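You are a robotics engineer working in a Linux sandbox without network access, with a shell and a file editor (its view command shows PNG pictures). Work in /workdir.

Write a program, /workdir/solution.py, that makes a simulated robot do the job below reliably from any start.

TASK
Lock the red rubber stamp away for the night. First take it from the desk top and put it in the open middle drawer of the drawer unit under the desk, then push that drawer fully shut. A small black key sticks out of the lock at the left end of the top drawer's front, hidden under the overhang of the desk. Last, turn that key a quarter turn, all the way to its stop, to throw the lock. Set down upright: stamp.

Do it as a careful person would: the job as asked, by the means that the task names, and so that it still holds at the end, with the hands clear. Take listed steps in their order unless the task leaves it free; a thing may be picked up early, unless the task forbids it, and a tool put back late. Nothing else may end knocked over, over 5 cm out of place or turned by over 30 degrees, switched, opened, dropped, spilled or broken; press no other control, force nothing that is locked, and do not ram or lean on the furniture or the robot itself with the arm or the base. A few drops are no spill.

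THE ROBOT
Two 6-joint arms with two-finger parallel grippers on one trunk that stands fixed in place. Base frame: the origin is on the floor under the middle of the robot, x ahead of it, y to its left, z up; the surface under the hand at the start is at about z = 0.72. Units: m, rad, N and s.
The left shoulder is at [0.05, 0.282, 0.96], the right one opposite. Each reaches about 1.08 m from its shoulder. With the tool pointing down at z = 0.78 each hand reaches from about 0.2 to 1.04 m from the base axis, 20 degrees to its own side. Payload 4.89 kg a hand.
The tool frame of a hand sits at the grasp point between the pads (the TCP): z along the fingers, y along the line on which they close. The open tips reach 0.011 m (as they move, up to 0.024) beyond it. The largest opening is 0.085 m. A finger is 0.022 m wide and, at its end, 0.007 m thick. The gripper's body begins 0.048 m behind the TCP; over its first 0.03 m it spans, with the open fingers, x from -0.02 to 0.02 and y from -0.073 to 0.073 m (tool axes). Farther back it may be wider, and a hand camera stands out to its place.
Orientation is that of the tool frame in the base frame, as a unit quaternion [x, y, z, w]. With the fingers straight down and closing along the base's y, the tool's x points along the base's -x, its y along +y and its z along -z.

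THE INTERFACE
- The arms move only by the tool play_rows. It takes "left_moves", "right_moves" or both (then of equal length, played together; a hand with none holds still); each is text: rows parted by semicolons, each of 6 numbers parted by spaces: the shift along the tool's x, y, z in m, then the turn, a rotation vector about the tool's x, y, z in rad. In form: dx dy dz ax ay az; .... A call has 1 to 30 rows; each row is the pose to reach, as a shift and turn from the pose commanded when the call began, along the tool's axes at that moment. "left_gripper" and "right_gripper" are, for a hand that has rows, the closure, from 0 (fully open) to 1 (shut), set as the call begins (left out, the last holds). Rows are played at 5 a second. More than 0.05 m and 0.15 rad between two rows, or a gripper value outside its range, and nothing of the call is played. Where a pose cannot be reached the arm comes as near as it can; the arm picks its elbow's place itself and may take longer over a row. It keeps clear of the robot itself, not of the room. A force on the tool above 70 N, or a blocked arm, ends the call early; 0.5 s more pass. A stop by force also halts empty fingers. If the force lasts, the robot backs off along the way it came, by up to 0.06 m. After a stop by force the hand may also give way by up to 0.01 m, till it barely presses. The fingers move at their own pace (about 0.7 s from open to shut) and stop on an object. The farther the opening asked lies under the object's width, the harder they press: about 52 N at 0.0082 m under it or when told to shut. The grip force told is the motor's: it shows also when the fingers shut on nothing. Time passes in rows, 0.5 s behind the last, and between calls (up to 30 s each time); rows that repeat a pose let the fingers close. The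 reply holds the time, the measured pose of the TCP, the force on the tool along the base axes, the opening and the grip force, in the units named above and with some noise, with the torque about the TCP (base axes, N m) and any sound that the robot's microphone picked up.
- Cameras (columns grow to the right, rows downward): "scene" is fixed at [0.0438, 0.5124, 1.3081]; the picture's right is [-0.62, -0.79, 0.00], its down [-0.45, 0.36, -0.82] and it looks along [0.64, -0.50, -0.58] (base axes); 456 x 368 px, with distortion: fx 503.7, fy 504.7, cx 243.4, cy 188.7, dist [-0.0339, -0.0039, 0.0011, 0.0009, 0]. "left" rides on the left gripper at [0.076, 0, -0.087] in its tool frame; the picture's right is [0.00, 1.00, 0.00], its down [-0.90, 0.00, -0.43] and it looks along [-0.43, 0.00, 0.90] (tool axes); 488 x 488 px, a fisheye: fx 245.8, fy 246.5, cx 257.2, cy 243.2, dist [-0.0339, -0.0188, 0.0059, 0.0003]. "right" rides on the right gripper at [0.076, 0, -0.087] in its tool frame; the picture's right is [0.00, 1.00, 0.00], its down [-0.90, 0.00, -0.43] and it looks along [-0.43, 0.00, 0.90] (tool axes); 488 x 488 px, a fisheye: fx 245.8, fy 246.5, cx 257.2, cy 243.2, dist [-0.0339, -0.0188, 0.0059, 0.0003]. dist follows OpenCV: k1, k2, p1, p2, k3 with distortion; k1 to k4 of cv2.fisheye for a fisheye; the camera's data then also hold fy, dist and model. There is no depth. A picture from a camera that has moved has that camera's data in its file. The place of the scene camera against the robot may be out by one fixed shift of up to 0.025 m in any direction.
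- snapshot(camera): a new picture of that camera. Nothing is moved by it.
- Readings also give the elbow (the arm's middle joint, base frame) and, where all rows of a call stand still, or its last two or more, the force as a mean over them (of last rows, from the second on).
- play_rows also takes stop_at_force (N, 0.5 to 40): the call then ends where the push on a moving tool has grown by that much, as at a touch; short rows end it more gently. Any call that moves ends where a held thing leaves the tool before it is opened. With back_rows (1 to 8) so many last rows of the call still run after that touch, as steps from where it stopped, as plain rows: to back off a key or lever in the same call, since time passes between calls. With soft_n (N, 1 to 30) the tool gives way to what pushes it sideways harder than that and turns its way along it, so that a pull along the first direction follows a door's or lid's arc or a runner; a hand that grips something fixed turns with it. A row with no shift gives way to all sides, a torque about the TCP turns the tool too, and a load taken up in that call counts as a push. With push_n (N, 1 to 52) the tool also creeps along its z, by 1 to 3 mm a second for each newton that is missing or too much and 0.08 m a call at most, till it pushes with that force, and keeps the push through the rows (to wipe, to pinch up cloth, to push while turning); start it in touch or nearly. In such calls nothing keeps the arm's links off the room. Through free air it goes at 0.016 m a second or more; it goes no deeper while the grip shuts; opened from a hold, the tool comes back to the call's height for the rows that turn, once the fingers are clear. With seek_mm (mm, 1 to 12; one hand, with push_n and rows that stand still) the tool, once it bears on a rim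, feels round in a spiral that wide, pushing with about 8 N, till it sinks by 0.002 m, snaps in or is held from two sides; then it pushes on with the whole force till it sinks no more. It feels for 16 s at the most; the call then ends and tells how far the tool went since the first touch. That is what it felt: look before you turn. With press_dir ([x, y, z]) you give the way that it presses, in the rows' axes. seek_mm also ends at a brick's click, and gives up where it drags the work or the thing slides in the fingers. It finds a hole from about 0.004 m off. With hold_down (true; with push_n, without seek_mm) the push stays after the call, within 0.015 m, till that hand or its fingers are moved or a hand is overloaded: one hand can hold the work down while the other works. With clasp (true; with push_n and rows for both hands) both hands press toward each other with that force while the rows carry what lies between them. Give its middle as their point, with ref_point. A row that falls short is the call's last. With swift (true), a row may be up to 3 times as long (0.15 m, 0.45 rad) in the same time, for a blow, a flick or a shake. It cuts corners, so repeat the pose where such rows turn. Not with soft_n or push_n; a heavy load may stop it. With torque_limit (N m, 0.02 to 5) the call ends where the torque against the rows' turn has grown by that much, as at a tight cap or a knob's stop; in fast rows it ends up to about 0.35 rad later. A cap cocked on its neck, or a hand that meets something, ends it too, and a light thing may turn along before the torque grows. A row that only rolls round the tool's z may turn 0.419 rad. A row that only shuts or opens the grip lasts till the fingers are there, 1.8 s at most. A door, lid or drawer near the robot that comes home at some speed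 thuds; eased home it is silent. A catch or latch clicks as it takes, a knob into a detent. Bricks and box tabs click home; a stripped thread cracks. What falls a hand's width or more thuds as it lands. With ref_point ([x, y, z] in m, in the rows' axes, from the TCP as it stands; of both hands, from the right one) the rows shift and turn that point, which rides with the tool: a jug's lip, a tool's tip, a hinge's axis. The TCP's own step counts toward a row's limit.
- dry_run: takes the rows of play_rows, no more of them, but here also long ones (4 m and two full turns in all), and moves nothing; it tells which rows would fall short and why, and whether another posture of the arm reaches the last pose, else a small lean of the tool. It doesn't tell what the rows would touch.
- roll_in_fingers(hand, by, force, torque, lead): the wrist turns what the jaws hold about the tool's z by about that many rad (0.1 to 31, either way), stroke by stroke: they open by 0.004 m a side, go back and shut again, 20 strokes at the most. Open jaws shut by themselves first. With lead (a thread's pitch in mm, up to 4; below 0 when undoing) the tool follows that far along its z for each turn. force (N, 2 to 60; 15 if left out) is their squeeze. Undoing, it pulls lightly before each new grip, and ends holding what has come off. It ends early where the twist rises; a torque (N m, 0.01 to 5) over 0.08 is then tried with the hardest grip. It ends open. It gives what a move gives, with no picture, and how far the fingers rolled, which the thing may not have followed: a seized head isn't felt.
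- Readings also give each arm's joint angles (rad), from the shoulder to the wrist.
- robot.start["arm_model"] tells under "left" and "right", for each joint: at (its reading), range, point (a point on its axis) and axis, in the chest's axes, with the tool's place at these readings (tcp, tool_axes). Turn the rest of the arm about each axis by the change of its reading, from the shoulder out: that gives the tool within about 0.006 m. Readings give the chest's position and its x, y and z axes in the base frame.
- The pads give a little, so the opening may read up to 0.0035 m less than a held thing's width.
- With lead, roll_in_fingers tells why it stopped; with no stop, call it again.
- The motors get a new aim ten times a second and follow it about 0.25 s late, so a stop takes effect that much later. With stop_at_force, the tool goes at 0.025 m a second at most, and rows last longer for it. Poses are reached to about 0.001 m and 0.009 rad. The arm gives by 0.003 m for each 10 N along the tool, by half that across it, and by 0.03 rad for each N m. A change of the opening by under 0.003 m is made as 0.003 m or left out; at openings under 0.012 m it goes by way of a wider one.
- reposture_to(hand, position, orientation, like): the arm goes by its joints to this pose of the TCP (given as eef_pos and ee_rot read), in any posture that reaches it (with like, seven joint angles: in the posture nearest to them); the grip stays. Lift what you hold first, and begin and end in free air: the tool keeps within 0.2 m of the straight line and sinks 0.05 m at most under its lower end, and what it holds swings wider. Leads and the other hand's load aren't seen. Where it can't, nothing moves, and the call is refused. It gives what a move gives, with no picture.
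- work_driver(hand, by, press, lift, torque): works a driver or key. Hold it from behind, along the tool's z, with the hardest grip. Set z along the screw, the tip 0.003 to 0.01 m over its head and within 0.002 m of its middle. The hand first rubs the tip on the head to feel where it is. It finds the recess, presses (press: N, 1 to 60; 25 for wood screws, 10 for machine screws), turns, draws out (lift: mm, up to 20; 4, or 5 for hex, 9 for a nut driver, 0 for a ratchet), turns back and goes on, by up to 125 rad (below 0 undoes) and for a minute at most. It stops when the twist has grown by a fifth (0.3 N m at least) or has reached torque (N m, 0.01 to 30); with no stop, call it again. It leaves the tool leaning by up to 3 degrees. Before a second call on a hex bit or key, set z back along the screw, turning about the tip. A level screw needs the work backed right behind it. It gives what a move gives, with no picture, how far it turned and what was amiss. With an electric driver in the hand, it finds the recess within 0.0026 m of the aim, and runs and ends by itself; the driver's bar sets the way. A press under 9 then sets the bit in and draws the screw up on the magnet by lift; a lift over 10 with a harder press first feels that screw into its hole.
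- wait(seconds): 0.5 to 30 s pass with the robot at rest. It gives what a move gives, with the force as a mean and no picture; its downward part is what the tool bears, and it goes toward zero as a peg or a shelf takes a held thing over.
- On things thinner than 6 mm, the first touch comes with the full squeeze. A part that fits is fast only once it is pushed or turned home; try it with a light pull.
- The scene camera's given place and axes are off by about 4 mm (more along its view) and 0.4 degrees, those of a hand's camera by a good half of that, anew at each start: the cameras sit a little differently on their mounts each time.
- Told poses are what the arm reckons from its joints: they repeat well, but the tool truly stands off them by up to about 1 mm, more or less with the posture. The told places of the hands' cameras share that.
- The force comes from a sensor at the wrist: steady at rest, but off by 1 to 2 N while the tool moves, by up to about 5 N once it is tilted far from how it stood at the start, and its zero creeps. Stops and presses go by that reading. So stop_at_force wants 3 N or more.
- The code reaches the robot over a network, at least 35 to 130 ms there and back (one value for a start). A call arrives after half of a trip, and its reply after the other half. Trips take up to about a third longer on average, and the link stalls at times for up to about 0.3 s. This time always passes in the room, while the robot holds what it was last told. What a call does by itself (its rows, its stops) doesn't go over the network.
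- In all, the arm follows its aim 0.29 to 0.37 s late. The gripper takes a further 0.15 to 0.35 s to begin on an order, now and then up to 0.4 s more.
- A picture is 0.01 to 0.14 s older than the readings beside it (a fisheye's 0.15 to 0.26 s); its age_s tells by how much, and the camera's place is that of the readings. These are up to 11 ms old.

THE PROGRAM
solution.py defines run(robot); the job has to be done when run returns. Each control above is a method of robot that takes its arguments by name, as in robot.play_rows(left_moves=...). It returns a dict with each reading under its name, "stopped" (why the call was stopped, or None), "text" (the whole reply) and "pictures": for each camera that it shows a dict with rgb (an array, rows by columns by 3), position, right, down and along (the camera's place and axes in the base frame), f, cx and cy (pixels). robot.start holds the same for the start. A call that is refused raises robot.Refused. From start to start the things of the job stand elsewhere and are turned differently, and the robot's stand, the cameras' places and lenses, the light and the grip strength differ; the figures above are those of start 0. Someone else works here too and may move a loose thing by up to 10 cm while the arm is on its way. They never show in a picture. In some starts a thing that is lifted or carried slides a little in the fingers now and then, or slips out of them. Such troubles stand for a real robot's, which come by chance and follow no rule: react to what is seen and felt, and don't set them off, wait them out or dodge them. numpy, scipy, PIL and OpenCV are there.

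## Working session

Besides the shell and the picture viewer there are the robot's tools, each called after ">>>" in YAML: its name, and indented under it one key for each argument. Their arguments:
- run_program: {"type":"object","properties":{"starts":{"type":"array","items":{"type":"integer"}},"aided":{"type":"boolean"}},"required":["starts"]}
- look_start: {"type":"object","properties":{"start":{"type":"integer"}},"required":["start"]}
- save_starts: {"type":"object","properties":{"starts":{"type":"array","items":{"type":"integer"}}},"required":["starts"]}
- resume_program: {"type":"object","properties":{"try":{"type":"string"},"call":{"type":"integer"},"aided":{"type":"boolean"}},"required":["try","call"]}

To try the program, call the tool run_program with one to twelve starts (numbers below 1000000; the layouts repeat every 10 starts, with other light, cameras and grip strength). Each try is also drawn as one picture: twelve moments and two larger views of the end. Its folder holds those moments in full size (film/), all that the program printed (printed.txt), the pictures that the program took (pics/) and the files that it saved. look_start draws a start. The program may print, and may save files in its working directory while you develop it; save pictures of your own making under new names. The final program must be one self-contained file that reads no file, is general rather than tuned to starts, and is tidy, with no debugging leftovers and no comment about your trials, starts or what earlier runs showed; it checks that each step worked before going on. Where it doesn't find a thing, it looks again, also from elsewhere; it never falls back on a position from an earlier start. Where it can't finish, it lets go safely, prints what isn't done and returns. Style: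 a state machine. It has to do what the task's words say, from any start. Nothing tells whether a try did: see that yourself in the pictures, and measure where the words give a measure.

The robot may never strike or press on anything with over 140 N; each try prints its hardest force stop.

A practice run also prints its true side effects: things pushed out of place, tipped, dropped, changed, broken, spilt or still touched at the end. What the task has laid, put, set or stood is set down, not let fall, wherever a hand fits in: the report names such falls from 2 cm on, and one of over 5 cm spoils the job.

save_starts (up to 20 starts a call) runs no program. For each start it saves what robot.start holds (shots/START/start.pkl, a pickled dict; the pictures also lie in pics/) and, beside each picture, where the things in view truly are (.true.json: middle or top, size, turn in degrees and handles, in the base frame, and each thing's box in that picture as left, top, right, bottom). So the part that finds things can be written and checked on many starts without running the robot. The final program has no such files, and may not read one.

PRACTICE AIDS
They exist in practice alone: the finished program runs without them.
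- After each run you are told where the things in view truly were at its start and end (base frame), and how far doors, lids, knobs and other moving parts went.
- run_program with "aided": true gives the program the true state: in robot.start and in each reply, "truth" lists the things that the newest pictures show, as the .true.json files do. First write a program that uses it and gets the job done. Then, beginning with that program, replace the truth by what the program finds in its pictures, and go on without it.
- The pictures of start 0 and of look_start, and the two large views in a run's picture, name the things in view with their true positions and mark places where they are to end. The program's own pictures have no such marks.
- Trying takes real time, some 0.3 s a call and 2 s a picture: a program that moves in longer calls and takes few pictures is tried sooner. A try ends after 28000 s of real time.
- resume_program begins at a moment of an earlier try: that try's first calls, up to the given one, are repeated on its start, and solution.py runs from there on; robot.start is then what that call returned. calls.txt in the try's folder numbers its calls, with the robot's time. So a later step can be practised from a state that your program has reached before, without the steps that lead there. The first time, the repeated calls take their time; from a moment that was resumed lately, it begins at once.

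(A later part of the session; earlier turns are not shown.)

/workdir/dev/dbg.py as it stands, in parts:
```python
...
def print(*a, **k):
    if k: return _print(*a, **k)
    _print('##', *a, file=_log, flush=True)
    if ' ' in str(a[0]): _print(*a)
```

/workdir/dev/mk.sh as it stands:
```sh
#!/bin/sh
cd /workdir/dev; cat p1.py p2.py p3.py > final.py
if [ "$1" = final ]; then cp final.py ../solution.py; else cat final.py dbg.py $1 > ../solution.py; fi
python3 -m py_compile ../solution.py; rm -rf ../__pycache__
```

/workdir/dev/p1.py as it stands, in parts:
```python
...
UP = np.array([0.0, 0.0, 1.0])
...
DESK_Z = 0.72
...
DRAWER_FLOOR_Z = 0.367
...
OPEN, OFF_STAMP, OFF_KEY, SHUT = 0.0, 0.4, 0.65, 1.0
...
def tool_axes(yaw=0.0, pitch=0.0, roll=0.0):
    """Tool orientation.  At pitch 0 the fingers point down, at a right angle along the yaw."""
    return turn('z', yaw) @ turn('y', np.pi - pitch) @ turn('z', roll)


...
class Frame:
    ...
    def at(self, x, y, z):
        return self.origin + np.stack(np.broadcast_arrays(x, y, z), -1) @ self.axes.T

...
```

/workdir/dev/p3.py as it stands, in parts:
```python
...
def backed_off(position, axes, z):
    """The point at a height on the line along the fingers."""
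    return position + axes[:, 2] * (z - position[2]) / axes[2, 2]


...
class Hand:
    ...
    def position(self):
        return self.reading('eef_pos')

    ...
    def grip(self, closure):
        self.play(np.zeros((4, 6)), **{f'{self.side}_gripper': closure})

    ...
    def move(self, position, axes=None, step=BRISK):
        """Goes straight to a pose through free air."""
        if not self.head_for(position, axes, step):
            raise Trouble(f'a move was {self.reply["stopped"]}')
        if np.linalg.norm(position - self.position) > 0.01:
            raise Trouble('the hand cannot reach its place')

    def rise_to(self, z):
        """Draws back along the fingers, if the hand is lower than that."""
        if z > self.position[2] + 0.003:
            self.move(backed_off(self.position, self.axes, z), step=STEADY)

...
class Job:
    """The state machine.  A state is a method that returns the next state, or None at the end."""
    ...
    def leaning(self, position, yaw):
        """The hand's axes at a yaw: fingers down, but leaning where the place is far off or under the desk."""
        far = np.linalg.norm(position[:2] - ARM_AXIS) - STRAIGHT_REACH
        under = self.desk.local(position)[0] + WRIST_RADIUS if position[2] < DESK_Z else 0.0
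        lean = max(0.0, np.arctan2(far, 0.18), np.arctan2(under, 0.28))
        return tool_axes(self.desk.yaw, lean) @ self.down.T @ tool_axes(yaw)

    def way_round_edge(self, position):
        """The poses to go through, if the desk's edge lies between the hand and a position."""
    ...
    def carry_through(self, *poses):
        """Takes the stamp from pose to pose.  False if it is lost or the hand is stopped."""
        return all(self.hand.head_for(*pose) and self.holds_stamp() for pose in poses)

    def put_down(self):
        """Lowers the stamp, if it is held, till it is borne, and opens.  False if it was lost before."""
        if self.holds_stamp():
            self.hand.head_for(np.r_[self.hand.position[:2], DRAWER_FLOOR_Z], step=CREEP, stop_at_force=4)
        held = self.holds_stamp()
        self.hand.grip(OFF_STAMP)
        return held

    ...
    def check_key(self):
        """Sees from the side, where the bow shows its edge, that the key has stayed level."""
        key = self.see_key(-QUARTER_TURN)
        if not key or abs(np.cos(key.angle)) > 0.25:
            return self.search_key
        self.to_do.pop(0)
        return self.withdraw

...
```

```bash
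cd /workdir && for d in runs/013_start*; do echo "$(basename $d) stamp: $(grep find_stamp $d/log.txt | sed -E 's/.*, ([0-9.]+)\)$/\1/; s/.*None/None/' | tr '\n' ' ') lying:$(grep -c LYING $d/log.txt) ov: $(grep overlap $d/log.txt | awk '{printf "%.2f ",$2}') key: $(grep find_key $d/log.txt | tr -d '[]' | awk '{printf "%.0f/%.2f ",$4*57.3,$5}')"; done; sed -n '/## search_stamp/,/## face_drawer/p' runs/013_start107/log.txt | sed -e 's/T \[[^]]*\]//' | cut -c1-150
```

```text
013_start100 stamp: 0.93 0.93 0.93 0.89 0.79  lying:0 ov: 0.96 0.96  key: 1/0.69 178/0.70 1/0.71 179/0.74 86/0.68 
013_start101 stamp: 0.72 0.91 0.91 0.87 0.83  lying:0 ov: 0.96 0.95  key: 180/0.54 -2/0.70 -0/0.56 14/0.63 86/0.63 
013_start102 stamp: 0.85 0.93 0.91 0.86 0.88  lying:0 ov: 0.95 0.97  key: 0/0.74 -1/0.73 0/0.69 6/0.61 87/0.61 
013_start103 stamp: 0.9 0.93 0.93 0.9 0.81  lying:0 ov: 0.95 0.95  key: 179/0.69 181/0.69 2/0.70 186/0.68 82/0.58 
013_start104 stamp: 0.89 0.93 0.92 0.9 0.79  lying:0 ov: 0.97 0.98  key: 179/0.73 178/0.75 179/0.67 4/0.72 85/0.66 
013_start105 stamp: 0.86 0.93 0.94 0.9 0.88  lying:0 ov: 0.97 0.95  key: -0/0.68 -1/0.66 4/0.68 -1/0.65 81/0.62 
013_start106 stamp: 0.88 0.93 0.92 0.9 0.92  lying:0 ov: 0.96 0.96  key: 1/0.64 -2/0.73 180/0.75 15/0.70 82/0.55 
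013_start107 stamp: 0.92 0.93 0.86 0.93 0.91 0.89 0.93 0.93 0.92 0.9 0.88  lying:0 ov: 0.97 0.97 0.96 0.97  key: -1/0.70 -2/0.62 -1/0.69 2/0.62 85/0.65 
013_start108 stamp: 0.88 0.93 0.93 0.9 0.94  lying:0 ov: 0.96 0.96  key: 180/0.71 180/0.67 5/0.72 197/0.62 81/0.51 
013_start109 stamp: 0.66 0.94 0.93 0.89 0.86  lying:0 ov: 0.96 0.95  key: 181/0.60 -2/0.73 -0/0.75 170/0.67 84/0.61 
013_start110 stamp: 0.91 0.92 0.93 0.87 0.83  lying:0 ov: 0.97 0.96  key: 186/0.54 -2/0.71 182/0.59 2/0.70 87/0.66 
013_start111 stamp: 0.67 0.9 0.89 0.9 0.85 0.79  lying:1 ov: 0.97 0.91  key: 0/0.60 180/0.63 182/0.58 18/0.69 86/0.64 
## search_stamp
  12.2 l [0.7799 0.0583 0.9308] [ 0.1 -0.2  0.1] F [ 0.2 -0.5  0.9]  w 0.0853 0.1   
    find_stamp (array([ 0.7544, -0.0195,  0.72  ]), 'up', -17, 0.92)
## hover
  14.0 l [ 0.7545 -0.0195  0.869 ] [-0.3  0.   0.1] F [0.3 0.  1.4]  w 0.0853 0.1   
    find_stamp (array([ 0.7548, -0.0181,  0.72  ]), 'up', 163, 0.93)
## reach_down
  17.2 l [ 0.7546 -0.0185  0.82  ] [-0.3  0.   0.1] F [ 0.4 -0.3  1. ]  w 0.0853 0.0   
    find_stamp (array([ 0.8171, -0.0541,  0.72  ]), 'up', 165, 0.86)
## hover
  19.1 l [ 0.7545 -0.0187  0.8702] [-0.3  0.   0.1] F [-0.1 -0.2  0.8]  w 0.0853 0.0   
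  20.4 l [ 0.8098 -0.0536  0.8702] [ 0.1 -4.   0.1] F [-0.1  0.3  0.7]  w 0.0853 0.0   
    find_stamp (array([ 0.8172, -0.0544,  0.72  ]), 'up', 165, 0.93)
## reach_down
  23.8 l [ 0.8151 -0.0544  0.8199] [ 0.1 -4.   0.1] F [0.2 0.1 0.9]  w 0.0853 0.0   
    find_stamp (array([ 0.817 , -0.0547,  0.72  ]), 'up', 164, 0.91)
  26.8 l [ 0.8175 -0.0547  0.7769] [ 0.1 -4.   0.1] F [ 0.1 -0.4  1.1]  w 0.0853 0.1   
    find_stamp (array([ 0.8165, -0.0541,  0.72  ]), 'up', 165, 0.89)
## take_hold
  29.6 l [ 0.8175 -0.0548  0.7772] [ 0.1 -4.   0.1] F [ 0.2 -0.2  1.4]  w 0.0275 49.9   
## lift
  31.0 l [ 0.817  -0.0546  0.7967] [ 0.1 -4.   0.1] F [ 0.  -0.1  0.9]  w 0.0275 49.2   
    overlap 0.97077
  33.0 l [ 0.7189 -0.0613  0.7976] [ 0.1 -4.   0.1] F [ 1.2 -0.2  0. ]  w 0.0275 49.6   
    overlap 0.9651323
## start_over
  36.1 l [ 0.7192 -0.0611  0.7774] [ 0.1 -4.   0.1] F [ 0.2 -0.1  1.6]  w 0.0275 50.1  ): the force on the tool changed by as much as  
  38.1 l [ 0.7191 -0.0611  0.7775] [ 0.1 -4.   0.1] F [0.  0.1 1.6]  w 0.0508 0.0   
  40.0 l [ 0.7127 -0.0615  0.87  ] [ 0.1 -4.   0.1] F [ 0.1 -0.5  0.8]  w 0.0508 0.1   
    find_stamp (array([ 0.7191, -0.0592,  0.72  ]), 'up', 163, 0.93)
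## hover
  41.5 l [ 0.7191 -0.0588  0.8698] [ 0.1 -0.5 -0.3] F [ 0.1 -0.1  0.7]  w 0.0508 0.1   
    find_stamp (array([ 0.7189, -0.0594,  0.72  ]), 'up', 163, 0.93)
## reach_down
  44.7 l [ 0.7183 -0.0593  0.8199] [ 0.1 -0.5 -0.3] F [ 0.  -0.4  1.3]  w 0.0508 0.1   
    find_stamp (array([ 0.7189, -0.0591,  0.72  ]), 'up', 163, 0.92)
  47.8 l [ 0.719  -0.0589  0.7771] [ 0.1 -0.5 -0.3] F [-0.3 -0.2  1.2]  w 0.0508 0.1   
    find_stamp (array([ 0.7187, -0.0591,  0.72  ]), 'up', 163, 0.9)
## take_hold
  50.6 l [ 0.719  -0.0589  0.7773] [ 0.1 -0.5 -0.3] F [-0.2 -0.1  2. ]  w 0.0275 49.6   
## lift
  52.0 l [ 0.7187 -0.0589  0.7969] [ 0.1 -0.5 -0.3] F [ 0.5 -0.4  0.5]  w 0.0275 50.0   
    overlap 0.95838857
  53.2 l [ 0.7196 -0.0608  0.7978] [ 0.1 -0.5 -0.3] F [-0.1  0.2  0.2]  w 0.0275 49.6   
    overlap 0.9665833
## carry
  55.9 l [ 0.5547 -0.0607  0.7987] [-0.1  0.1 -0.3] F [ 1.  -0.1  0.6]  w 0.0275 50.2   
  60.2 l [ 0.5559 -0.0611  0.4635] [-0.1  0.1 -0.3] F [0.  0.4 0.5]  w 0.0275 50.1   
## set_down
  65.2 l [ 0.5561 -0.0612  0.425 ] [-0.1  0.1 -0.3] F [ 0.1 -0.2  0.9]  w 0.0275 49.5  ): the force on the tool changed by as much as  
  67.2 l [ 0.5561 -0.0612  0.425 ] [-0.1  0.1 -0.3] F [-0.1 -0.2  0.6]  w 0.0508 0.0   
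## check_stamp
  69.1 l [ 0.5561 -0.0609  0.517 ] [-0.  -0.1 -0.3] F [ 0.6 -0.5  0.5]  w 0.0508 0.1   
    find_stamp (array([ 0.5557, -0.059 ,  0.367 ]), 'up', 161, 0.88)
## face_drawer
```

```bash
cd /workdir/dev && sed -i 's/abs(np.cos(key.angle)) > 0.25/abs(np.cos(key.angle)) > 0.3/' p3.py && cat > ex6.py <<'E'

# ---- DEV fault injection
_MODES = 'drawer,desk,drawer,desk,low,drawer'.split(',')
def run(robot):
    job = Job(robot); h = job.hand
    seed = int(abs(robot.start['left_eef_pos'][0]) * 1e4) + int(robot.start['pictures']['left']['f'] * 10)
    rng = np.random.default_rng(seed); mode = _MODES[seed % len(_MODES)]
    real = job.carry; done = []; real2 = job.lay_ready; done2 = []
    def carry():
        if done: return real()
        done.append(1); print('INJECT ' + mode)
        if mode == 'low':
            h.move(np.r_[job.place[:2], h.position[2]]); h.move(job.place + [0.012, 0, .11]); h.grip(OFF_STAMP)
            return job.start_over
        yaw = rng.uniform(-1.6, 1.6)
        h.move(job.desk.at(rng.uniform(.09, .13), rng.uniform(.15, .35), DESK_Z + .1), tool_axes(yaw))
        h.move(h.position - .02 * UP, tool_axes(yaw, 1.25))
        h.grip(OFF_STAMP); h.move(h.position + .09 * UP); h.move(h.position, job.down)
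        return job.start_over
    def lay_ready():
        if done2 or mode != 'drawer': return real2()
        done2.append(1); print('INJECT lay in drawer')
        end = job.drawer.at(rng.uniform(.10, .14), rng.uniform(.06, .08), DRAWER_FLOOR_Z + .06)
        axes = job.leaning(end, rng.uniform(-1.5, 1.5))
        job.carry_through(*job.way_round_edge(np.r_[end[:2], .57]), (backed_off(end, axes, .53), axes), (end, axes))
        job.put_down(); h.rise_to(.52); h.move(job.desk.at(-.085, 0, .57), job.down)
        return job.start_over
    job.carry = carry; job.lay_ready = lay_ready
    job.face_drawer = lambda: None
    job.run()
E
./mk.sh ex6.py
```

```text
(no output)
```

>>> run_program:
  starts: [0,1,3,4,6,8]
  aided: true

```text
start 0: the program ran to its end; ended at 183 s after 107 calls; force stops 0; side effects: stamp paid tipped; picture: runs/014_start0/film.png
truly, at the start (base frame, m): paid stamp middle [0.796, 0.066, 0.753], turned -45.0 degrees; inside of the pedestal middle drawer top [0.678, -0.1, 0.367], turned -90.0 degrees; pedestal middle drawer middle [0.658, -0.1, 0.397], slid to 0.34 (shut 0.0, open 0.36); pedestal key middle [0.788, 0.063, 0.517], turned to 0.0 degrees (shut 0.0, open 90.0); inkjet printer power key middle [0.993, -0.262, 0.949], slid to -0.0 (shut 0.0, open 0.002); printer head cleaning key middle [0.989, -0.392, 0.936], slid to -0.0 (shut 0.0, open 0.002); inkjet printer copy key middle [0.998, -0.392, 0.966], slid to -0.0 (shut 0.0, open 0.002); printer paper cassette middle [1.066, -0.232, 0.786], slid to 0.0 (shut 0.0, open 0.3); black tank cap middle [1.049, 0.082, 0.853], turned -90.0 degrees; card game box middle [1.032, 0.232, 0.733], turned -81.0 degrees; memo sheet middle [1.025, 0.224, 0.72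], its own corners [[0.963, 0.293, 0.72], [0.978, 0.143, 0.72], [1.088, 0.155, 0.721], [1.072, 0.304, 0.72]], 100% lying open; black ink tank middle [1.049, 0.082, 0.809], turned -90.0 degrees; desk telephone speaker key middle [1.052, 0.409, 0.757], slid to -0.0 (shut 0.0, open 0.002); frilled cloth trim middle [1.026, 0.437, 0.732]; yellow ink tank middle [1.093, 0.082, 0.809], turned -90.0 degrees; desk telephone hash key middle [1.048, 0.436, 0.755], slid to -0.0 (shut 0.0, open 0.002)
truly, at the end (base frame, m): paid stamp middle [0.62, -0.042, 0.383], turned -114.0 degrees; inside of the pedestal middle drawer top [0.678, -0.1, 0.367], turned -90.0 degrees; pedestal middle drawer middle [0.658, -0.1, 0.397], slid to 0.34 (shut 0.0, open 0.36); pedestal key middle [0.788, 0.063, 0.517], turned to 0.0 degrees (shut 0.0, open 90.0); tape roll middle [0.578, -0.12, 0.376], turned -90.0 degrees; well done stamp middle [0.688, 0.0, 0.401], turned -90.0 degrees; tape roll middle [0.668, -0.205, 0.376], turned -90.0 degrees; tape roll middle [0.758, -0.12, 0.376], turned -90.0 degrees; pedestal top drawer middle [1.008, -0.1, 0.504], slid to 0.0 (shut 0.0, open 0.36); desk fan vanes middle [0.236, -0.704, 0.825], turned to 0.0 degrees (shut 0.0, open 180.0)
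truly, parts that move: pedestal middle drawer slides from 0 (shut) to 360 (open) mm: 340 at the start, 340 to 340 on the way, 340 at the end; pedestal key turns from 0 (shut) to 90 (open) degrees: 0 at the start, 0 to 0 on the way, 0 at the end; inkjet printer power key slides from 0 (shut) to 2 (open) mm: -0 at the start, -0 to -0 on the way, -0 at the end; printer head cleaning key slides from 0 (shut) to 2 (open) mm: -0 at the start, -0 to -0 on the way, -0 at the end; inkjet printer copy key slides from 0 (shut) to 2 (open) mm: -0 at the start, -0 to -0 on the way, -0 at the end; printer paper cassette slides from 0 (shut) to 300 (open) mm: 0 at the start, 0 to 0 on the way, 0 at the end; desk telephone speaker key slides from 0 (shut) to 2 (open) mm: -0 at the start, -0 to -0 on the way, -0 at the end; desk telephone hash key slides from 0 (shut) to 2 (open) mm: -0 at the start, -0 to -0 on the way, -0 at the end
INJECT drawer
INJECT lay in drawer
Giving up: the step hover keeps failing.  Not done: stand the stamp in the drawer; shut the drawer; turn the key.

start 1: the program ran to its end; ended at 80 s after 50 calls; force stops 0; side effects: none; picture: runs/014_start1/film.png
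truly, at the start (base frame, m): paid stamp middle [0.876, 0.275, 0.753], turned -73.0 degrees; inside of the pedestal middle drawer top [0.678, -0.1, 0.367], turned -90.0 degrees; pedestal middle drawer middle [0.658, -0.1, 0.397], slid to 0.34 (shut 0.0, open 0.36); pedestal key middle [0.788, 0.063, 0.517], turned to 0.0 degrees (shut 0.0, open 90.0); inkjet printer power key middle [0.993, -0.262, 0.949], slid to -0.0 (shut 0.0, open 0.002); printer head cleaning key middle [0.989, -0.392, 0.936], slid to -0.0 (shut 0.0, open 0.002); inkjet printer copy key middle [0.998, -0.392, 0.966], slid to -0.0 (shut 0.0, open 0.002)
truly, at the end (base frame, m): paid stamp middle [0.555, -0.022, 0.401], turned 166.0 degrees; inside of the pedestal middle drawer top [0.678, -0.1, 0.367], turned -90.0 degrees; pedestal middle drawer middle [0.658, -0.1, 0.397], slid to 0.34 (shut 0.0, open 0.36); pedestal key middle [0.788, 0.063, 0.517], turned to 0.0 degrees (shut 0.0, open 90.0); tape roll middle [0.578, -0.12, 0.376], turned -90.0 degrees; well done stamp middle [0.688, 0.0, 0.401], turned -90.0 degrees; tape roll middle [0.668, -0.205, 0.376], turned -90.0 degrees; tape roll middle [0.758, -0.12, 0.376], turned -90.0 degrees; desk fan vanes middle [0.236, -0.704, 0.825], turned to 0.0 degrees (shut 0.0, open 180.0)
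truly, parts that move: pedestal middle drawer slides from 0 (shut) to 360 (open) mm: 340 at the start, 340 to 340 on the way, 340 at the end; pedestal key turns from 0 (shut) to 90 (open) degrees: 0 at the start, 0 to 0 on the way, 0 at the end; inkjet printer power key slides from 0 (shut) to 2 (open) mm: -0 at the start, -0 to -0 on the way, -0 at the end; printer head cleaning key slides from 0 (shut) to 2 (open) mm: -0 at the start, -0 to -0 on the way, -0 at the end; inkjet printer copy key slides from 0 (shut) to 2 (open) mm: -0 at the start, -0 to -0 on the way, -0 at the end; desk fan vanes turns from 0 (shut) to 180 (open) degrees: 0 at the start, 0 to 0 on the way, 0 at the end; desk telephone speaker key slides from 0 (shut) to 2 (open) mm: -0 at the start, -0 to -0 on the way, -0 at the end; desk telephone hash key slides from 0 (shut) to 2 (open) mm: -0 at the start, -0 to -0 on the way, -0 at the end
INJECT drawer
The stamp is locked away.

start 3: the program ran to its end; ended at 35 s after 23 calls; force stops 0; side effects: none; picture: runs/014_start3/film.png
truly, at the start (base frame, m): paid stamp middle [0.781, 0.066, 0.753], turned 152.0 degrees; inside of the pedestal middle drawer top [0.628, -0.1, 0.367], turned -90.0 degrees; pedestal middle drawer middle [0.608, -0.1, 0.397], slid to 0.34 (shut 0.0, open 0.36); pedestal key middle [0.738, 0.063, 0.517], turned to 0.0 degrees (shut 0.0, open 90.0); inkjet printer power key middle [0.943, -0.262, 0.949], slid to -0.0 (shut 0.0, open 0.002); printer head cleaning key middle [0.939, -0.392, 0.936], slid to -0.0 (shut 0.0, open 0.002); inkjet printer copy key middle [0.948, -0.392, 0.966], slid to -0.0 (shut 0.0, open 0.002); frilled cloth trim middle [0.976, 0.437, 0.732]; desk telephone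 speaker key middle [1.002, 0.409, 0.757], slid to -0.0 (shut 0.0, open 0.002); desk telephone hash key middle [0.998, 0.436, 0.755], slid to -0.0 (shut 0.0, open 0.002); card game box middle [0.982, 0.232, 0.733], turned -81.0 degrees; desk telephone zero key middle [0.998, 0.456, 0.755], slid to -0.0 (shut 0.0, open 0.002); memo sheet middle [0.975, 0.224, 0.72], its own corners [[0.913, 0.293, 0.72], [0.928, 0.143, 0.72], [1.038, 0.155, 0.721], [1.022, 0.304, 0.72]], 100% lying open; desk telephone star key middle [0.998, 0.476, 0.755], slid to -0.0 (shut 0.0, open 0.002); desk telephone nine key middle [1.015, 0.436, 0.762], slid to -0.0 (shut 0.0, open 0.002); computer mouse middle [0.885, 0.617, 0.739], turned -28.0 degrees
truly, at the end (base frame, m): paid stamp middle [0.664, 0.083, 0.753], turned 173.0 degrees; inside of the pedestal middle drawer top [0.628, -0.1, 0.367], turned -90.0 degrees; pedestal middle drawer middle [0.608, -0.1, 0.397], slid to 0.34 (shut 0.0, open 0.36); pedestal key middle [0.738, 0.063, 0.517], turned to 0.0 degrees (shut 0.0, open 90.0); black tank cap middle [0.999, 0.082, 0.853], turned -90.0 degrees; black ink tank middle [0.999, 0.082, 0.809], turned -90.0 degrees; yellow tank cap middle [1.043, 0.082, 0.853], turned -90.0 degrees; memo sheet middle [0.975, 0.224, 0.72], its own corners [[0.913, 0.293, 0.72], [0.928, 0.143, 0.72], [1.038, 0.155, 0.721], [1.022, 0.304, 0.72]], 100% lying open; yellow ink tank middle [1.043, 0.082, 0.809], turned -90.0 degrees; card game box middle [0.982, 0.232, 0.733], turned -81.0 degrees; ink tank block middle [1.065, 0.082, 0.801], turned -90.0 degrees; cyan tank cap middle [1.087, 0.082, 0.853], turned -90.0 degrees; cyan ink tank middle [1.087, 0.082, 0.809], turned -90.0 degrees; printer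 head cleaning key middle [0.939, -0.392, 0.936], slid to -0.0 (shut 0.0, open 0.002); inkjet printer copy key middle [0.948, -0.392, 0.966], slid to -0.0 (shut 0.0, open 0.002)
truly, parts that move: pedestal middle drawer slides from 0 (shut) to 360 (open) mm: 340 at the start, 340 to 340 on the way, 340 at the end; pedestal key turns from 0 (shut) to 90 (open) degrees: 0 at the start, 0 to 0 on the way, 0 at the end; inkjet printer power key slides from 0 (shut) to 2 (open) mm: -0 at the start, -0 to -0 on the way, -0 at the end; printer head cleaning key slides from 0 (shut) to 2 (open) mm: -0 at the start, -0 to -0 on the way, -0 at the end; inkjet printer copy key slides from 0 (shut) to 2 (open) mm: -0 at the start, -0 to -0 on the way, -0 at the end; desk telephone speaker key slides from 0 (shut) to 2 (open) mm: -0 at the start, -0 to -0 on the way, -0 at the end; desk telephone hash key slides from 0 (shut) to 2 (open) mm: -0 at the start, -0 to -0 on the way, -0 at the end; desk telephone zero key slides from 0 (shut) to 2 (open) mm: -0 at the start, -0 to -0 on the way, -0 at the end
INJECT desk
Giving up: a move was stopped in row 6 (left hand): the held thing left the tool; the commanded pose is now the measured one.  Not done: stand the stamp in the drawer; shut the drawer; turn the key.

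start 4: the program ran to its end; ended at 120 s after 91 calls; force stops 0; side effects: stamp paid was dropped, not set down; paid stamp was let fall 5 cm into its place; picture: runs/014_start4/film.png
truly, at the start (base frame, m): paid stamp middle [0.756, 0.123, 0.753], turned 79.0 degrees; inside of the pedestal middle drawer top [0.678, -0.1, 0.367], turned -90.0 degrees; pedestal middle drawer middle [0.658, -0.1, 0.397], slid to 0.34 (shut 0.0, open 0.36); pedestal key middle [0.788, 0.063, 0.517], turned to 0.0 degrees (shut 0.0, open 90.0); card game box middle [1.032, 0.232, 0.733], turned -81.0 degrees; memo sheet middle [1.025, 0.224, 0.72], its own corners [[0.963, 0.293, 0.72], [0.978, 0.143, 0.72], [1.088, 0.155, 0.721], [1.072, 0.304, 0.72]], 100% lying open; frilled cloth trim middle [1.026, 0.437, 0.732]; desk telephone speaker key middle [1.052, 0.409, 0.757], slid to -0.0 (shut 0.0, open 0.002); desk telephone hash key middle [1.048, 0.436, 0.755], slid to -0.0 (shut 0.0, open 0.002)
truly, at the end (base frame, m): paid stamp middle [0.569, -0.02, 0.401], turned 82.0 degrees; inside of the pedestal middle drawer top [0.678, -0.1, 0.367], turned -90.0 degrees; pedestal middle drawer middle [0.658, -0.1, 0.397], slid to 0.34 (shut 0.0, open 0.36); pedestal key middle [0.788, 0.063, 0.517], turned to 0.0 degrees (shut 0.0, open 90.0); well done stamp middle [0.688, 0.0, 0.401], turned -90.0 degrees; tape roll middle [0.578, -0.12, 0.376], turned -90.0 degrees; tape roll middle [0.668, -0.205, 0.376], turned -90.0 degrees; tape roll middle [0.758, -0.12, 0.376], turned -90.0 degrees; desk fan vanes middle [0.236, -0.704, 0.825], turned to 0.0 degrees (shut 0.0, open 180.0); pedestal top drawer middle [1.008, -0.1, 0.504], slid to 0.0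 (shut 0.0, open 0.36)
truly, parts that move: pedestal middle drawer slides from 0 (shut) to 360 (open) mm: 340 at the start, 340 to 340 on the way, 340 at the end; pedestal key turns from 0 (shut) to 90 (open) degrees: 0 at the start, 0 to 0 on the way, 0 at the end; desk telephone speaker key slides from 0 (shut) to 2 (open) mm: -0 at the start, -0 to -0 on the way, -0 at the end; desk telephone hash key slides from 0 (shut) to 2 (open) mm: -0 at the start, -0 to -0 on the way, -0 at the end; inkjet printer power key slides from 0 (shut) to 2 (open) mm: -0 at the start, -0 to -0 on the way, -0 at the end; desk telephone nine key slides from 0 (shut) to 2 (open) mm: -0 at the start, -0 to -0 on the way, -0 at the end; printer paper cassette slides from 0 (shut) to 300 (open) mm: 0 at the start, 0 to 0 on the way, 0 at the end; pedestal top drawer slides from 0 (shut) to 360 (open) mm: 0 at the start, 0 to 0 on the way, 0 at the end
INJECT low
Giving up: the step hover keeps failing.  Not done: stand the stamp in the drawer; shut the drawer; turn the key.

start 6: the program ran to its end; ended at 35 s after 26 calls; force stops 0; side effects: paid stamp was let fall 4 cm into its place; picture: runs/014_start6/film.png
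truly, at the start (base frame, m): paid stamp middle [0.629, -0.01, 0.753], turned -163.0 degrees; inside of the pedestal middle drawer top [0.578, -0.1, 0.367], turned -90.0 degrees; pedestal middle drawer middle [0.558, -0.1, 0.397], slid to 0.34 (shut 0.0, open 0.36); pedestal key middle [0.688, 0.063, 0.517], turned to 0.0 degrees (shut 0.0, open 90.0); printer head cleaning key middle [0.889, -0.392, 0.936], slid to -0.0 (shut 0.0, open 0.002); inkjet printer power key middle [0.893, -0.262, 0.949], slid to -0.0 (shut 0.0, open 0.002); inkjet printer copy key middle [0.898, -0.392, 0.966], slid to -0.0 (shut 0.0, open 0.002); card game box middle [0.932, 0.232, 0.733], turned -81.0 degrees; memo sheet middle [0.925, 0.224, 0.72], its own corners [[0.863, 0.293, 0.72], [0.878, 0.143, 0.72], [0.988, 0.155, 0.721], [0.972, 0.304, 0.72]], 100% lying open; black ink tank middle [0.949, 0.082, 0.809], turned -90.0 degrees; desk telephone speaker key middle [0.952, 0.409, 0.757], slid to -0.0 (shut 0.0, open 0.002); yellow ink tank middle [0.993, 0.082, 0.809], turned -90.0 degrees; frilled cloth trim middle [0.926, 0.437, 0.732]; desk telephone hash key middle [0.948, 0.436, 0.755], slid to -0.0 (shut 0.0, open 0.002); printer paper cassette middle [0.966, -0.232, 0.786], slid to 0.0 (shut 0.0, open 0.3); desk telephone nine key middle [0.965, 0.436, 0.762], slid to -0.0 (shut 0.0, open 0.002)
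truly, at the end (base frame, m): paid stamp middle [0.66, 0.157, 0.753], turned 162.0 degrees; inside of the pedestal middle drawer top [0.578, -0.1, 0.367], turned -90.0 degrees; pedestal middle drawer middle [0.558, -0.1, 0.397], slid to 0.34 (shut 0.0, open 0.36); pedestal key middle [0.688, 0.063, 0.517], turned to 0.0 degrees (shut 0.0, open 90.0); black tank cap middle [0.949, 0.082, 0.853], turned -90.0 degrees; black ink tank middle [0.949, 0.082, 0.809], turned -90.0 degrees; memo sheet middle [0.925, 0.224, 0.72], its own corners [[0.863, 0.293, 0.72], [0.878, 0.143, 0.72], [0.988, 0.155, 0.721], [0.972, 0.304, 0.72]], 100% lying open; card game box middle [0.932, 0.232, 0.733], turned -81.0 degrees; yellow tank cap middle [0.993, 0.082, 0.853], turned -90.0 degrees; yellow ink tank middle [0.993, 0.082, 0.809], turned -90.0 degrees; ink tank block middle [1.015, 0.082, 0.801], turned -90.0 degrees; cyan tank cap middle [1.037, 0.082, 0.853], turned -90.0 degrees; cyan ink tank middle [1.037, 0.082, 0.809], turned -90.0 degrees; desk telephone speaker key middle [0.952, 0.409, 0.757], slid to -0.0 (shut 0.0, open 0.002); frilled cloth trim middle [0.926, 0.437, 0.732]; desk telephone hash key middle [0.948, 0.436, 0.755], slid to -0.0 (shut 0.0, open 0.002)
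truly, parts that move: pedestal middle drawer slides from 0 (shut) to 360 (open) mm: 340 at the start, 340 to 340 on the way, 340 at the end; pedestal key turns from 0 (shut) to 90 (open) degrees: 0 at the start, 0 to 0 on the way, 0 at the end; printer head cleaning key slides from 0 (shut) to 2 (open) mm: -0 at the start, -0 to -0 on the way, -0 at the end; inkjet printer power key slides from 0 (shut) to 2 (open) mm: -0 at the start, -0 to -0 on the way, -0 at the end; inkjet printer copy key slides from 0 (shut) to 2 (open) mm: -0 at the start, -0 to -0 on the way, -0 at the end; desk telephone speaker key slides from 0 (shut) to 2 (open) mm: -0 at the start, -0 to -0 on the way, -0 at the end; desk telephone hash key slides from 0 (shut) to 2 (open) mm: -0 at the start, -0 to -0 on the way, -0 at the end; printer paper cassette slides from 0 (shut) to 300 (open) mm: 0 at the start, 0 to 0 on the way, 0 at the end
INJECT desk
Giving up: the hand cannot reach its place.  Not done: stand the stamp in the drawer; shut the drawer; turn the key.

start 8: the program ran to its end; ended at 74 s after 45 calls; force stops 0; side effects: none; picture: runs/014_start8/film.png
truly, at the start (base frame, m): paid stamp middle [0.63, -0.139, 0.753], turned 41.0 degrees; inside of the pedestal middle drawer top [0.578, -0.2, 0.367], turned -90.0 degrees; pedestal middle drawer middle [0.558, -0.2, 0.397], slid to 0.34 (shut 0.0, open 0.36); pedestal key middle [0.688, -0.037, 0.517], turned to 0.0 degrees (shut 0.0, open 90.0); inkjet printer power key middle [0.893, -0.362, 0.949], slid to -0.0 (shut 0.0, open 0.002); printer head cleaning key middle [0.889, -0.492, 0.936], slid to -0.0 (shut 0.0, open 0.002); inkjet printer copy key middle [0.898, -0.492, 0.966],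 slid to -0.0 (shut 0.0, open 0.002); black tank cap middle [0.949, -0.018, 0.853], turned -90.0 degrees; black ink tank middle [0.949, -0.018, 0.809], turned -90.0 degrees; card game box middle [0.932, 0.132, 0.733], turned -81.0 degrees; memo sheet middle [0.925, 0.124, 0.72], its own corners [[0.862, 0.193, 0.72], [0.878, 0.044, 0.72], [0.988, 0.055, 0.721], [0.972, 0.204, 0.72]], 100% lying open; yellow tank cap middle [0.993, -0.018, 0.853], turned -90.0 degrees
truly, at the end (base frame, m): paid stamp middle [0.452, -0.117, 0.401], turned -5.0 degrees; inside of the pedestal middle drawer top [0.578, -0.2, 0.367], turned -90.0 degrees; pedestal middle drawer middle [0.558, -0.2, 0.397], slid to 0.34 (shut 0.0, open 0.36); pedestal key middle [0.688, -0.037, 0.517], turned to 0.0 degrees (shut 0.0, open 90.0); tape roll middle [0.478, -0.22, 0.376], turned -90.0 degrees; well done stamp middle [0.588, -0.1, 0.401], turned -90.0 degrees; tape roll middle [0.568, -0.305, 0.376], turned -90.0 degrees; tape roll middle [0.658, -0.22, 0.376], turned -90.0 degrees; inkjet printer power key middle [0.893, -0.362, 0.949], slid to -0.0 (shut 0.0, open 0.002); printer head cleaning key middle [0.889, -0.492, 0.936], slid to -0.0 (shut 0.0, open 0.002); inkjet printer copy key middle [0.898, -0.492, 0.966], slid to -0.0 (shut 0.0, open 0.002)
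truly, parts that move: pedestal middle drawer slides from 0 (shut) to 360 (open) mm: 340 at the start, 340 to 340 on the way, 340 at the end; pedestal key turns from 0 (shut) to 90 (open) degrees: 0 at the start, 0 to 0 on the way, 0 at the end; inkjet printer power key slides from 0 (shut) to 2 (open) mm: -0 at the start, -0 to -0 on the way, -0 at the end; printer head cleaning key slides from 0 (shut) to 2 (open) mm: -0 at the start, -0 to -0 on the way, -0 at the end; inkjet printer copy key slides from 0 (shut) to 2 (open) mm: -0 at the start, -0 to -0 on the way, -0 at the end; printer paper cassette slides from 0 (shut) to 300 (open) mm: 0 at the start, 0 to 0 on the way, 0 at the end; pedestal top drawer slides from 0 (shut) to 360 (open) mm: 0 at the start, 0 to 0 on the way, 0 at the end; desk telephone speaker key slides from 0 (shut) to 2 (open) mm: -0 at the start, -0 to -0 on the way, -0 at the end
INJECT drawer
The stamp is locked away.
```

```bash
cd /workdir; f() { sed -n '/INJECT/,$p' runs/014_start$1/log.txt | sed -e 's/T \[[^]]*\]//; s/, 0.34, 0.0\]//; s/, 0.34\]//; s/array//g' | cut -c1-185; }; echo == 0; f 0 | head -75; echo == 4; f 4 | head -30
```

```text
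== 0
## INJECT drawer
  27.6 l [0.7363 0.0551 0.82  ] [ -0.2   0.1 -11. ] F [ 0.  -0.4  0. ]  w 0.0272 51.5   [([0.733, 0.055, 0.796], -34.0, 0)
  30.7 l [0.7368 0.0549 0.8003] [ -7.2 -71.5  -9.8] F [-0.6  3.7  2.2]  w 0.0272 51.6   [([0.757, 0.059, 0.79], -61.0, 72)
  32.9 l [0.7366 0.055  0.8002] [ -7.1 -71.5  -9.7] F [-0.4  3.3  3. ]  w 0.0516 0.1   [([0.75, 0.043, 0.737], -80.0, 90)
  34.4 l [0.7361 0.0554 0.8902] [ -7.2 -71.4  -9.8] F [-0.8  3.5  2.5]  w 0.0516 0.1   [([0.75, 0.043, 0.737], -80.0, 90)
  37.5 l [0.7363 0.0555 0.8898] [ 0.  -0.1  0.1] F [-0.5  0.1  0.4]  w 0.0516 0.0   [([0.75, 0.043, 0.737], -80.0, 90)
## start_over
  39.0 l [0.7364 0.0556 0.8899] [ 0.  -0.1  0.1] F [-0.3 -0.1  0. ]  w 0.0516 0.0   [([0.75, 0.043, 0.737], -80.0, 90)
    find_stamp (([0.7883, 0.0481, 0.7362]), ('LYING', ([0.734 , 0.0391, 0.748 ]), -171), -81, 0.84)
## hover
  40.7 l [0.7343 0.0388 0.8701] [ 0.1  0.1 -9.3] F [-0.4  0.   0.4]  w 0.0516 0.0   [([0.75, 0.043, 0.737], -80.0, 90)
    find_stamp (([0.7889, 0.0491, 0.7362]), ('LYING', ([0.7348, 0.039 , 0.748 ]), -169), -79, 0.85)
## reach_down
  44.2 l [0.7345 0.0389 0.8198] [ 0.1  0.1 -9.3] F [-0.2  0.3  0.4]  w 0.0516 0.0   [([0.75, 0.043, 0.737], -80.0, 90)
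    find_stamp (([0.7891, 0.0491, 0.7362]), ('LYING', ([0.7349, 0.0395, 0.748 ]), -170), -80, 0.85)
  48.4 l [0.7353 0.0399 0.7482] [ 0.1  0.1 -9.3] F [ 0.1 -0.3  0.2]  w 0.0516 0.2   [([0.75, 0.043, 0.737], -80.0, 90)
    find_stamp (([0.7882, 0.05  , 0.7362]), ('LYING', ([0.7341, 0.0401, 0.748 ]), -170), -80, 0.84)
## take_hold
  50.9 l [0.7353 0.0399 0.7483] [ 0.1  0.1 -9.3] F [ 0.3 -0.6  0.7]  w 0.0276 51.6   [([0.75, 0.043, 0.737], -79.0, 90)
## lay_ready
## INJECT lay in drawer
  53.3 l [0.7354 0.0402 0.8699] [ 0.1  0.1 -9.3] F [ 0.   0.2 -0.8]  w 0.0276 51.8   [([0.75, 0.043, 0.859], -79.0, 90)
  57.0 l [ 0.5213 -0.0974  0.93  ] [0.1 0.  0.2] F [ 0.1  0.  -0.3]  w 0.0276 51.7   [([0.536, -0.097, 0.918], -88.0, 90)
  61.7 l [ 0.5207 -0.0971  0.5704] [0.1 0.  0.1] F [-0.4  0.3  0.7]  w 0.0276 52.0   [([0.536, -0.097, 0.559], -88.0, 90)
  63.8 l [ 0.5907 -0.0349  0.53  ] [-1.9 -7.3 27.2] F [-0.3  0.3  0.4]  w 0.0276 50.9   [([0.606, -0.042, 0.521], -115.0, 97)
  66.0 l [ 0.6034 -0.0351  0.427 ] [-1.9 -7.3 27.1] F [-0.4  0.1  0.2]  w 0.0276 51.6   [([0.619, -0.042, 0.417], -115.0, 97)
  70.5 l [ 0.6045 -0.036   0.3932] [-1.7 -7.3 27.1] F [-0.4  0.   0.9]  w 0.0276 51.4  ): the force on the tool changed by as much as  [([0.62, -0.043, 0.384], -115.0, 98)
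  72.8 l [ 0.6045 -0.036   0.3932] [-1.9 -7.3 27.2] F [-0.2  0.2  0.9]  w 0.0508 0.0   [([0.62, -0.042, 0.383], -114.0, 96)
  75.1 l [ 0.5863 -0.0355  0.5206] [-1.9 -7.3 27.2] F [0.4 0.4 0.4]  w 0.0508 0.0   [([0.62, -0.042, 0.383], -114.0, 96)
  77.0 l [ 0.5568 -0.0978  0.5694] [-0.1 -0.1 -0.1] F [-0.1  0.3  0. ]  w 0.0508 0.1   [([0.62, -0.042, 0.383], -114.0, 96)
## start_over
  78.6 l [ 0.557  -0.0977  0.5694] [-0.1 -0.2 -0.1] F [0.  0.3 0.4]  w 0.0508 0.1   [([0.62, -0.042, 0.383], -114.0, 96)
    find_stamp (([ 0.6559, -0.0574,  0.3832]), ('LYING', ([ 0.605 , -0.0367,  0.395 ]), 158), -112, 0.83)
## hover
  80.7 l [ 0.5885 -0.0369  0.5172] [-1.6 -7.6 21.9] F [-0.2  0.3  1. ]  w 0.0508 0.1   [([0.62, -0.042, 0.383], -114.0, 96)
    find_stamp (([ 0.6552, -0.0577,  0.3832]), ('LYING', ([ 0.604 , -0.0376,  0.395 ]), 159), -111, 0.89)
## reach_down
  84.1 l [ 0.5941 -0.0379  0.467 ] [-1.6 -7.6 21.9] F [-0.7  0.1  0.6]  w 0.0508 0.0   [([0.62, -0.042, 0.383], -114.0, 96)
    find_stamp (([ 0.6554, -0.0577,  0.3832]), ('LYING', ([ 0.6042, -0.0376,  0.395 ]), 159), -111, 0.9)
  88.4 l [ 0.6034 -0.0383  0.3949] [-1.6 -7.6 21.9] F [-0.4  0.2  0.9]  w 0.0508 0.1   [([0.62, -0.042, 0.383], -114.0, 96)
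    find_stamp (([ 0.6592, -0.0575,  0.3832]), ('LYING', ([ 0.6062, -0.0721,  0.395 ]), -165), -75, 0.69)
## hover
  91.1 l [ 0.5874 -0.0374  0.5171] [-1.5 -7.7 22. ] F [-0.7 -0.2  0.8]  w 0.0508 0.1   [([0.62, -0.042, 0.383], -114.0, 96)
  93.2 l [ 0.5887 -0.0724  0.5171] [  1.3  -8.3 -15.3] F [-0.5  0.1  0.8]  w 0.0508 0.0   [([0.62, -0.042, 0.383], -114.0, 96)
    find_stamp (([ 0.6567, -0.0549,  0.3832]), ('LYING', ([ 0.6052, -0.0355,  0.395 ]), 159), -111, 0.88)
## hover
  95.7 l [ 0.5884 -0.0359  0.5168] [-1.3 -7.4 20.4] F [-0.4 -0.2  0.5]  w 0.0508 0.1   [([0.62, -0.042, 0.383], -114.0, 96)
    find_stamp (([ 0.6543, -0.0576,  0.3832]), ('LYING', ([ 0.6032, -0.0372,  0.395 ]), 158), -112, 0.89)
## reach_down
  99.1 l [ 0.594  -0.0367  0.4674] [-1.2 -7.4 20.3] F [-0.5  0.3  1.1]  w 0.0508 0.1   [([0.62, -0.042, 0.383], -114.0, 96)
    find_stamp (([ 0.6542, -0.0577,  0.3832]), ('LYING', ([ 0.6034, -0.0366,  0.395 ]), 157), -113, 0.89)
 103.4 l [ 0.6035 -0.0367  0.3947] [-1.2 -7.4 20.3] F [-0.6  0.7  1.3]  w 0.0508 0.1   [([0.62, -0.042, 0.383], -114.0, 96)
    find_stamp (([ 0.6609, -0.0578,  0.3832]), ('LYING', ([ 0.6072, -0.0698,  0.395 ]), -167), -77, 0.68)
## hover
 106.0 l [ 0.5871 -0.0368  0.5168] [-1.2 -7.4 20.3] F [-0.1  0.   0.3]  w 0.0508 0.2   [([0.62, -0.042, 0.383], -114.0, 96)
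 108.0 l [ 0.5897 -0.0696  0.5172] [  0.7  -8.3 -12.3] F [-0.5  0.6  0.7]  w 0.0508 0.0   [([0.62, -0.042, 0.383], -114.0, 96)
    find_stamp (([ 0.6563, -0.0549,  0.3832]), ('LYING', ([ 0.6052, -0.0346,  0.395 ]), 158), -112, 0.88)
## hover
 110.2 l [ 0.5877 -0.0343  0.5167] [-1.4 -8.3 21.7] F [-0.3  0.4  0.9]  w 0.0508 0.2   [([0.62, -0.042, 0.383], -114.0, 96)
    find_stamp (([ 0.655 , -0.0586,  0.3832]), ('LYING', ([ 0.6046, -0.0364,  0.395 ]), 156), -114, 0.89)
## reach_down
 113.7 l [ 0.5941 -0.0357  0.4673] [-1.4 -8.3 21.6] F [-0.6  0.   1.4]  w 0.0508 0.0   [([0.62, -0.042, 0.383], -114.0, 96)
    find_stamp (([ 0.6538, -0.0575,  0.3832]), ('LYING', ([ 0.6027, -0.0371,  0.395 ]), 158), -112, 0.87)
 118.0 l [ 0.6023 -0.0377  0.3948] [-1.4 -8.2 21.6] F [-0.3  0.4  1. ]  w 0.0508 0.1   [([0.62, -0.042, 0.383], -114.0, 96)
    find_stamp (([ 0.6614, -0.0587,  0.3832]), ('LYING', ([ 0.6071, -0.0678,  0.395 ]), -171), -81, 0.71)
## hover
 120.7 l [ 0.585  -0.0373  0.5167] [-1.4 -8.3 21.6] F [-0.4  0.2  0.4]  w 0.0508 0.1   [([0.62, -0.042, 0.383], -114.0, 96)
 122.6 l [ 0.5893 -0.0677  0.5173] [ 0.5 -7.9 -9.4] F [-0.7  0.9  0.6]  w 0.0508 0.0   [([0.62, -0.042, 0.383], -114.0, 96)
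    find_stamp (([ 0.6561, -0.0559,  0.3832]), ('LYING', ([ 0.6055, -0.0343,  0.395 ]), 157), -113, 0.89)
## hover
 124.8 l [ 0.5885 -0.034   0.5167] [-1.4 -8.  23.1] F [-0.5  0.3  0.9]  w 0.0508 0.1   [([0.62, -0.042, 0.383], -114.0, 96)
    find_stamp (([ 0.6541, -0.0584,  0.3832]), ('LYING', ([ 0.6043, -0.035 ,  0.395 ]), 155), -115, 0.89)
## reach_down
 128.3 l [ 0.5939 -0.0347  0.4671] [-1.4 -8.  23.1] F [-0.6  0.6  1.1]  w 0.0508 0.1   [([0.62, -0.042, 0.383], -114.0, 96)
    find_stamp (([ 0.6548, -0.0577,  0.3832]), ('LYING', ([ 0.6037, -0.0375,  0.395 ]), 158), -112, 0.88)
== 4
## INJECT low
  27.7 l [ 0.5537 -0.0198  0.7975] [-0.   0.1 -0.3] F [ 0.2 -0.2 -0.5]  w 0.0273 46.3   [([0.556, -0.02, 0.774], 79.0, 0)
  30.3 l [ 0.5666 -0.0192  0.4773] [-0.   0.  -0.3] F [-0.1  0.4 -1. ]  w 0.0273 45.7   [([0.569, -0.019, 0.453], 79.0, 0)
  32.4 l [ 0.5666 -0.0192  0.4774] [-0.   0.  -0.3] F [ 0.4  0.3 -0.6]  w 0.0516 0.1   [([0.569, -0.02, 0.401], 82.0, 0)
## start_over
  33.8 l [ 0.5666 -0.0192  0.4774] [-0.   0.  -0.3] F [0.5 0.4 0. ]  w 0.0516 0.1   [([0.569, -0.02, 0.401], 82.0, 0)
  35.1 l [ 0.5663 -0.0192  0.5171] [ 0.1  0.  -0.3] F [ 0.3  0.6 -0.6]  w 0.0516 0.1   [([0.569, -0.02, 0.401], 82.0, 0)
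    find_stamp (([ 0.5677, -0.0224,  0.367 ]), 'up', 82, 0.87)
## hover
  36.5 l [ 0.5658 -0.0224  0.5169] [-0.2 -0.8 -0.3] F [-0.4  0.  -0.5]  w 0.0516 0.1   [([0.569, -0.02, 0.401], 82.0, 0)
    find_stamp (([ 0.5678, -0.0226,  0.367 ]), 'up', 81, 0.87)
## reach_down
  39.6 l [ 0.5679 -0.0233  0.4671] [-0.2 -0.8 -0.3] F [-0.2  0.  -0.2]  w 0.0516 0.1   [([0.569, -0.02, 0.401], 82.0, 0)
    find_stamp (([ 0.5678, -0.0222,  0.367 ]), 'up', 81, 0.85)
  42.6 l [ 0.5678 -0.0225  0.4242] [-0.2 -0.8 -0.3] F [-0.1  0.  -0.2]  w 0.0516 0.1   [([0.569, -0.02, 0.401], 82.0, 0)
    find_stamp (([ 0.5531, -0.0202,  0.3832]), ('LYING', ([ 0.6079, -0.0253,  0.395 ]), -5), 85, 0.87)
## hover
  44.8 l [ 0.5658 -0.0224  0.5163] [-0.2 -0.8 -0.3] F [-0.1  0.1 -0.3]  w 0.0516 0.1   [([0.569, -0.02, 0.401], 82.0, 0)
  46.1 l [ 0.5876 -0.0258  0.5177] [-0.6 -9.3  5.4] F [-0.2  0.3 -0.6]  w 0.0516 0.1   [([0.569, -0.02, 0.401], 82.0, 0)
    find_stamp (([ 0.5673, -0.0225,  0.367 ]), 'up', 81, 0.88)
## hover
  47.7 l [ 0.5657 -0.0221  0.5166] [ 0.2 -1.3  0.1] F [ 0.1 -0.2 -0.7]  w 0.0516 0.0   [([0.569, -0.02, 0.401], 82.0, 0)
    find_stamp (([ 0.5681, -0.0223,  0.367 ]), 'up', 82, 0.87)
## reach_down
  50.9 l [ 0.5673 -0.0221  0.4675] [ 0.2 -1.3  0.1] F [-0.6  0.  -0.4]  w 0.0516 0.0   [([0.569, -0.02, 0.401], 82.0, 0)
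    find_stamp (([ 0.5676, -0.0221,  0.367 ]), 'up', 82, 0.84)
  53.8 l [ 0.5676 -0.0222  0.4233] [ 0.2 -1.3  0.1] F [-0.3  0.5  0.4]  w 0.0516 0.2   [([0.569, -0.02, 0.401], 82.0, 0)
    find_stamp (([ 0.5535, -0.02  ,  0.3832]), ('LYING', ([ 0.6081, -0.0261,  0.395 ]), -6), 84, 0.85)
## hover
  56.0 l [ 0.5656 -0.0213  0.5167] [ 0.2 -1.3  0.1] F [ 0.2  0.  -0.8]  w 0.0516 0.1   [([0.569, -0.02, 0.401], 82.0, 0)
```

```bash
cd /workdir && f() { sed -n '/INJECT/,$p' runs/014_start$1/log.txt | sed -e 's/T \[[^]]*\]//; s/, 0.34, 0.0\]//; s/, 0.34\]//; s/array//g' | cut -c1-185; }; for s in 3 6; do echo == $s; f $s | head -8; done; for s in 1 8; do echo == $s; f $s | head -5; done
```

```text
== 3
## INJECT desk
  28.6 l [0.6803 0.0684 0.8104] [  0.1   0.  -25. ] F [-0.2 -0.2  0.3]  w 0.0 39.3  : the held thing left the tool; the commanded p [([0.673, 0.066, 0.753], 173.0, 0)
## Giving up: a move was stopped in row 6 (left hand): the held thing left the tool; the commanded pose is now the measured one.  Not done: stand the stamp in the drawer; shut the drawe
  30.8 l [0.6804 0.0677 0.8093] [  0.1   0.  -24.6] F [ 1.1  0.9 -0.6]  w 0.0511 0.1   [([0.664, 0.083, 0.753], 173.0, 0)
  34.5 l [0.6804 0.0678 0.8791] [  0.1   0.  -24.6] F [ 0.1  0.7 -0.1]  w 0.0511 0.2   [([0.664, 0.083, 0.753], 173.0, 0)
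== 6
## INJECT desk
  26.7 l [0.6362 0.1362 0.8198] [  0.2   0.1 -40. ] F [-0.6  0.3 -1. ]  w 0.0276 47.7   [([0.637, 0.137, 0.796], -123.0, 0)
  29.8 l [0.6357 0.1362 0.8004] [-25.4 -68.7 -34.9] F [ 2.3  1.7 -0.6]  w 0.0276 47.9   [([0.653, 0.151, 0.794], -95.0, 72)
  31.8 l [0.6357 0.1362 0.8003] [-25.5 -68.8 -34.9] F [2.4 1.2 0.2]  w 0.0508 0.1   [([0.66, 0.157, 0.753], 162.0, 0)
  32.9 l [0.6356 0.1362 0.8512] [-25.4 -68.6 -34.9] F [ 2.9  1.4 -0.5]  w 0.0508 0.0   [([0.66, 0.157, 0.753], 162.0, 0)
## Giving up: the hand cannot reach its place.  Not done: stand the stamp in the drawer; shut the drawer; turn the key.
  34.4 l [0.6357 0.136  0.8511] [-25.5 -68.7 -35. ] F [ 2.6  1.1 -0.3]  w 0.0508 0.1   [([0.66, 0.157, 0.753], 162.0, 0)
  35.3 l [0.6357 0.136  0.8511] [-25.3 -68.7 -34.9] F [ 2.5  1.  -0.6]  w 0.0508 0.0   [([0.66, 0.157, 0.753], 162.0, 0)
== 1
## INJECT drawer
  31.8 l [0.7554 0.1115 0.8207] [ 0.   0.1 50.1] F [-0.2 -0.5  0. ]  w 0.0272 55.6   [([0.753, 0.112, 0.798], -127.0, 1)
  34.9 l [0.7549 0.1116 0.8002] [ 31.  -67.   43.2] F [-0.9  1.1  0.8]  w 0.0272 56.0   [([0.768, 0.095, 0.791], -136.0, 72)
  37.1 l [0.755  0.1116 0.8001] [ 31.  -66.9  43.2] F [-0.7  0.6  1.5]  w 0.0511 0.0   [([0.763, 0.087, 0.753], 165.0, 0)
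  38.6 l [0.7557 0.1119 0.8902] [ 31.1 -66.7  43.2] F [-0.7  0.6  0.6]  w 0.0511 0.1   [([0.763, 0.087, 0.753], 165.0, 0)
== 8
## INJECT drawer
  28.6 l [0.6648 0.126  0.8199] [ 0.1  0.2 53. ] F [-0.5 -0.8 -0.3]  w 0.0272 45.7   [([0.664, 0.127, 0.796], -11.0, 0)
  31.8 l [0.6646 0.1258 0.7997] [ 32.7 -66.6  45.4] F [0.7 0.1 1.6]  w 0.0272 45.7   [([0.678, 0.108, 0.791], 18.0, 72)
  33.8 l [0.6651 0.1253 0.7998] [ 32.6 -66.6  45.2] F [0.5 0.6 1.5]  w 0.0516 0.1   [([0.725, 0.085, 0.753], -2.0, 0)
  35.4 l [0.6648 0.1255 0.8897] [ 32.7 -66.6  45.4] F [0.3 0.7 0.6]  w 0.0516 0.0   [([0.725, 0.085, 0.753], -2.0, 0)
```

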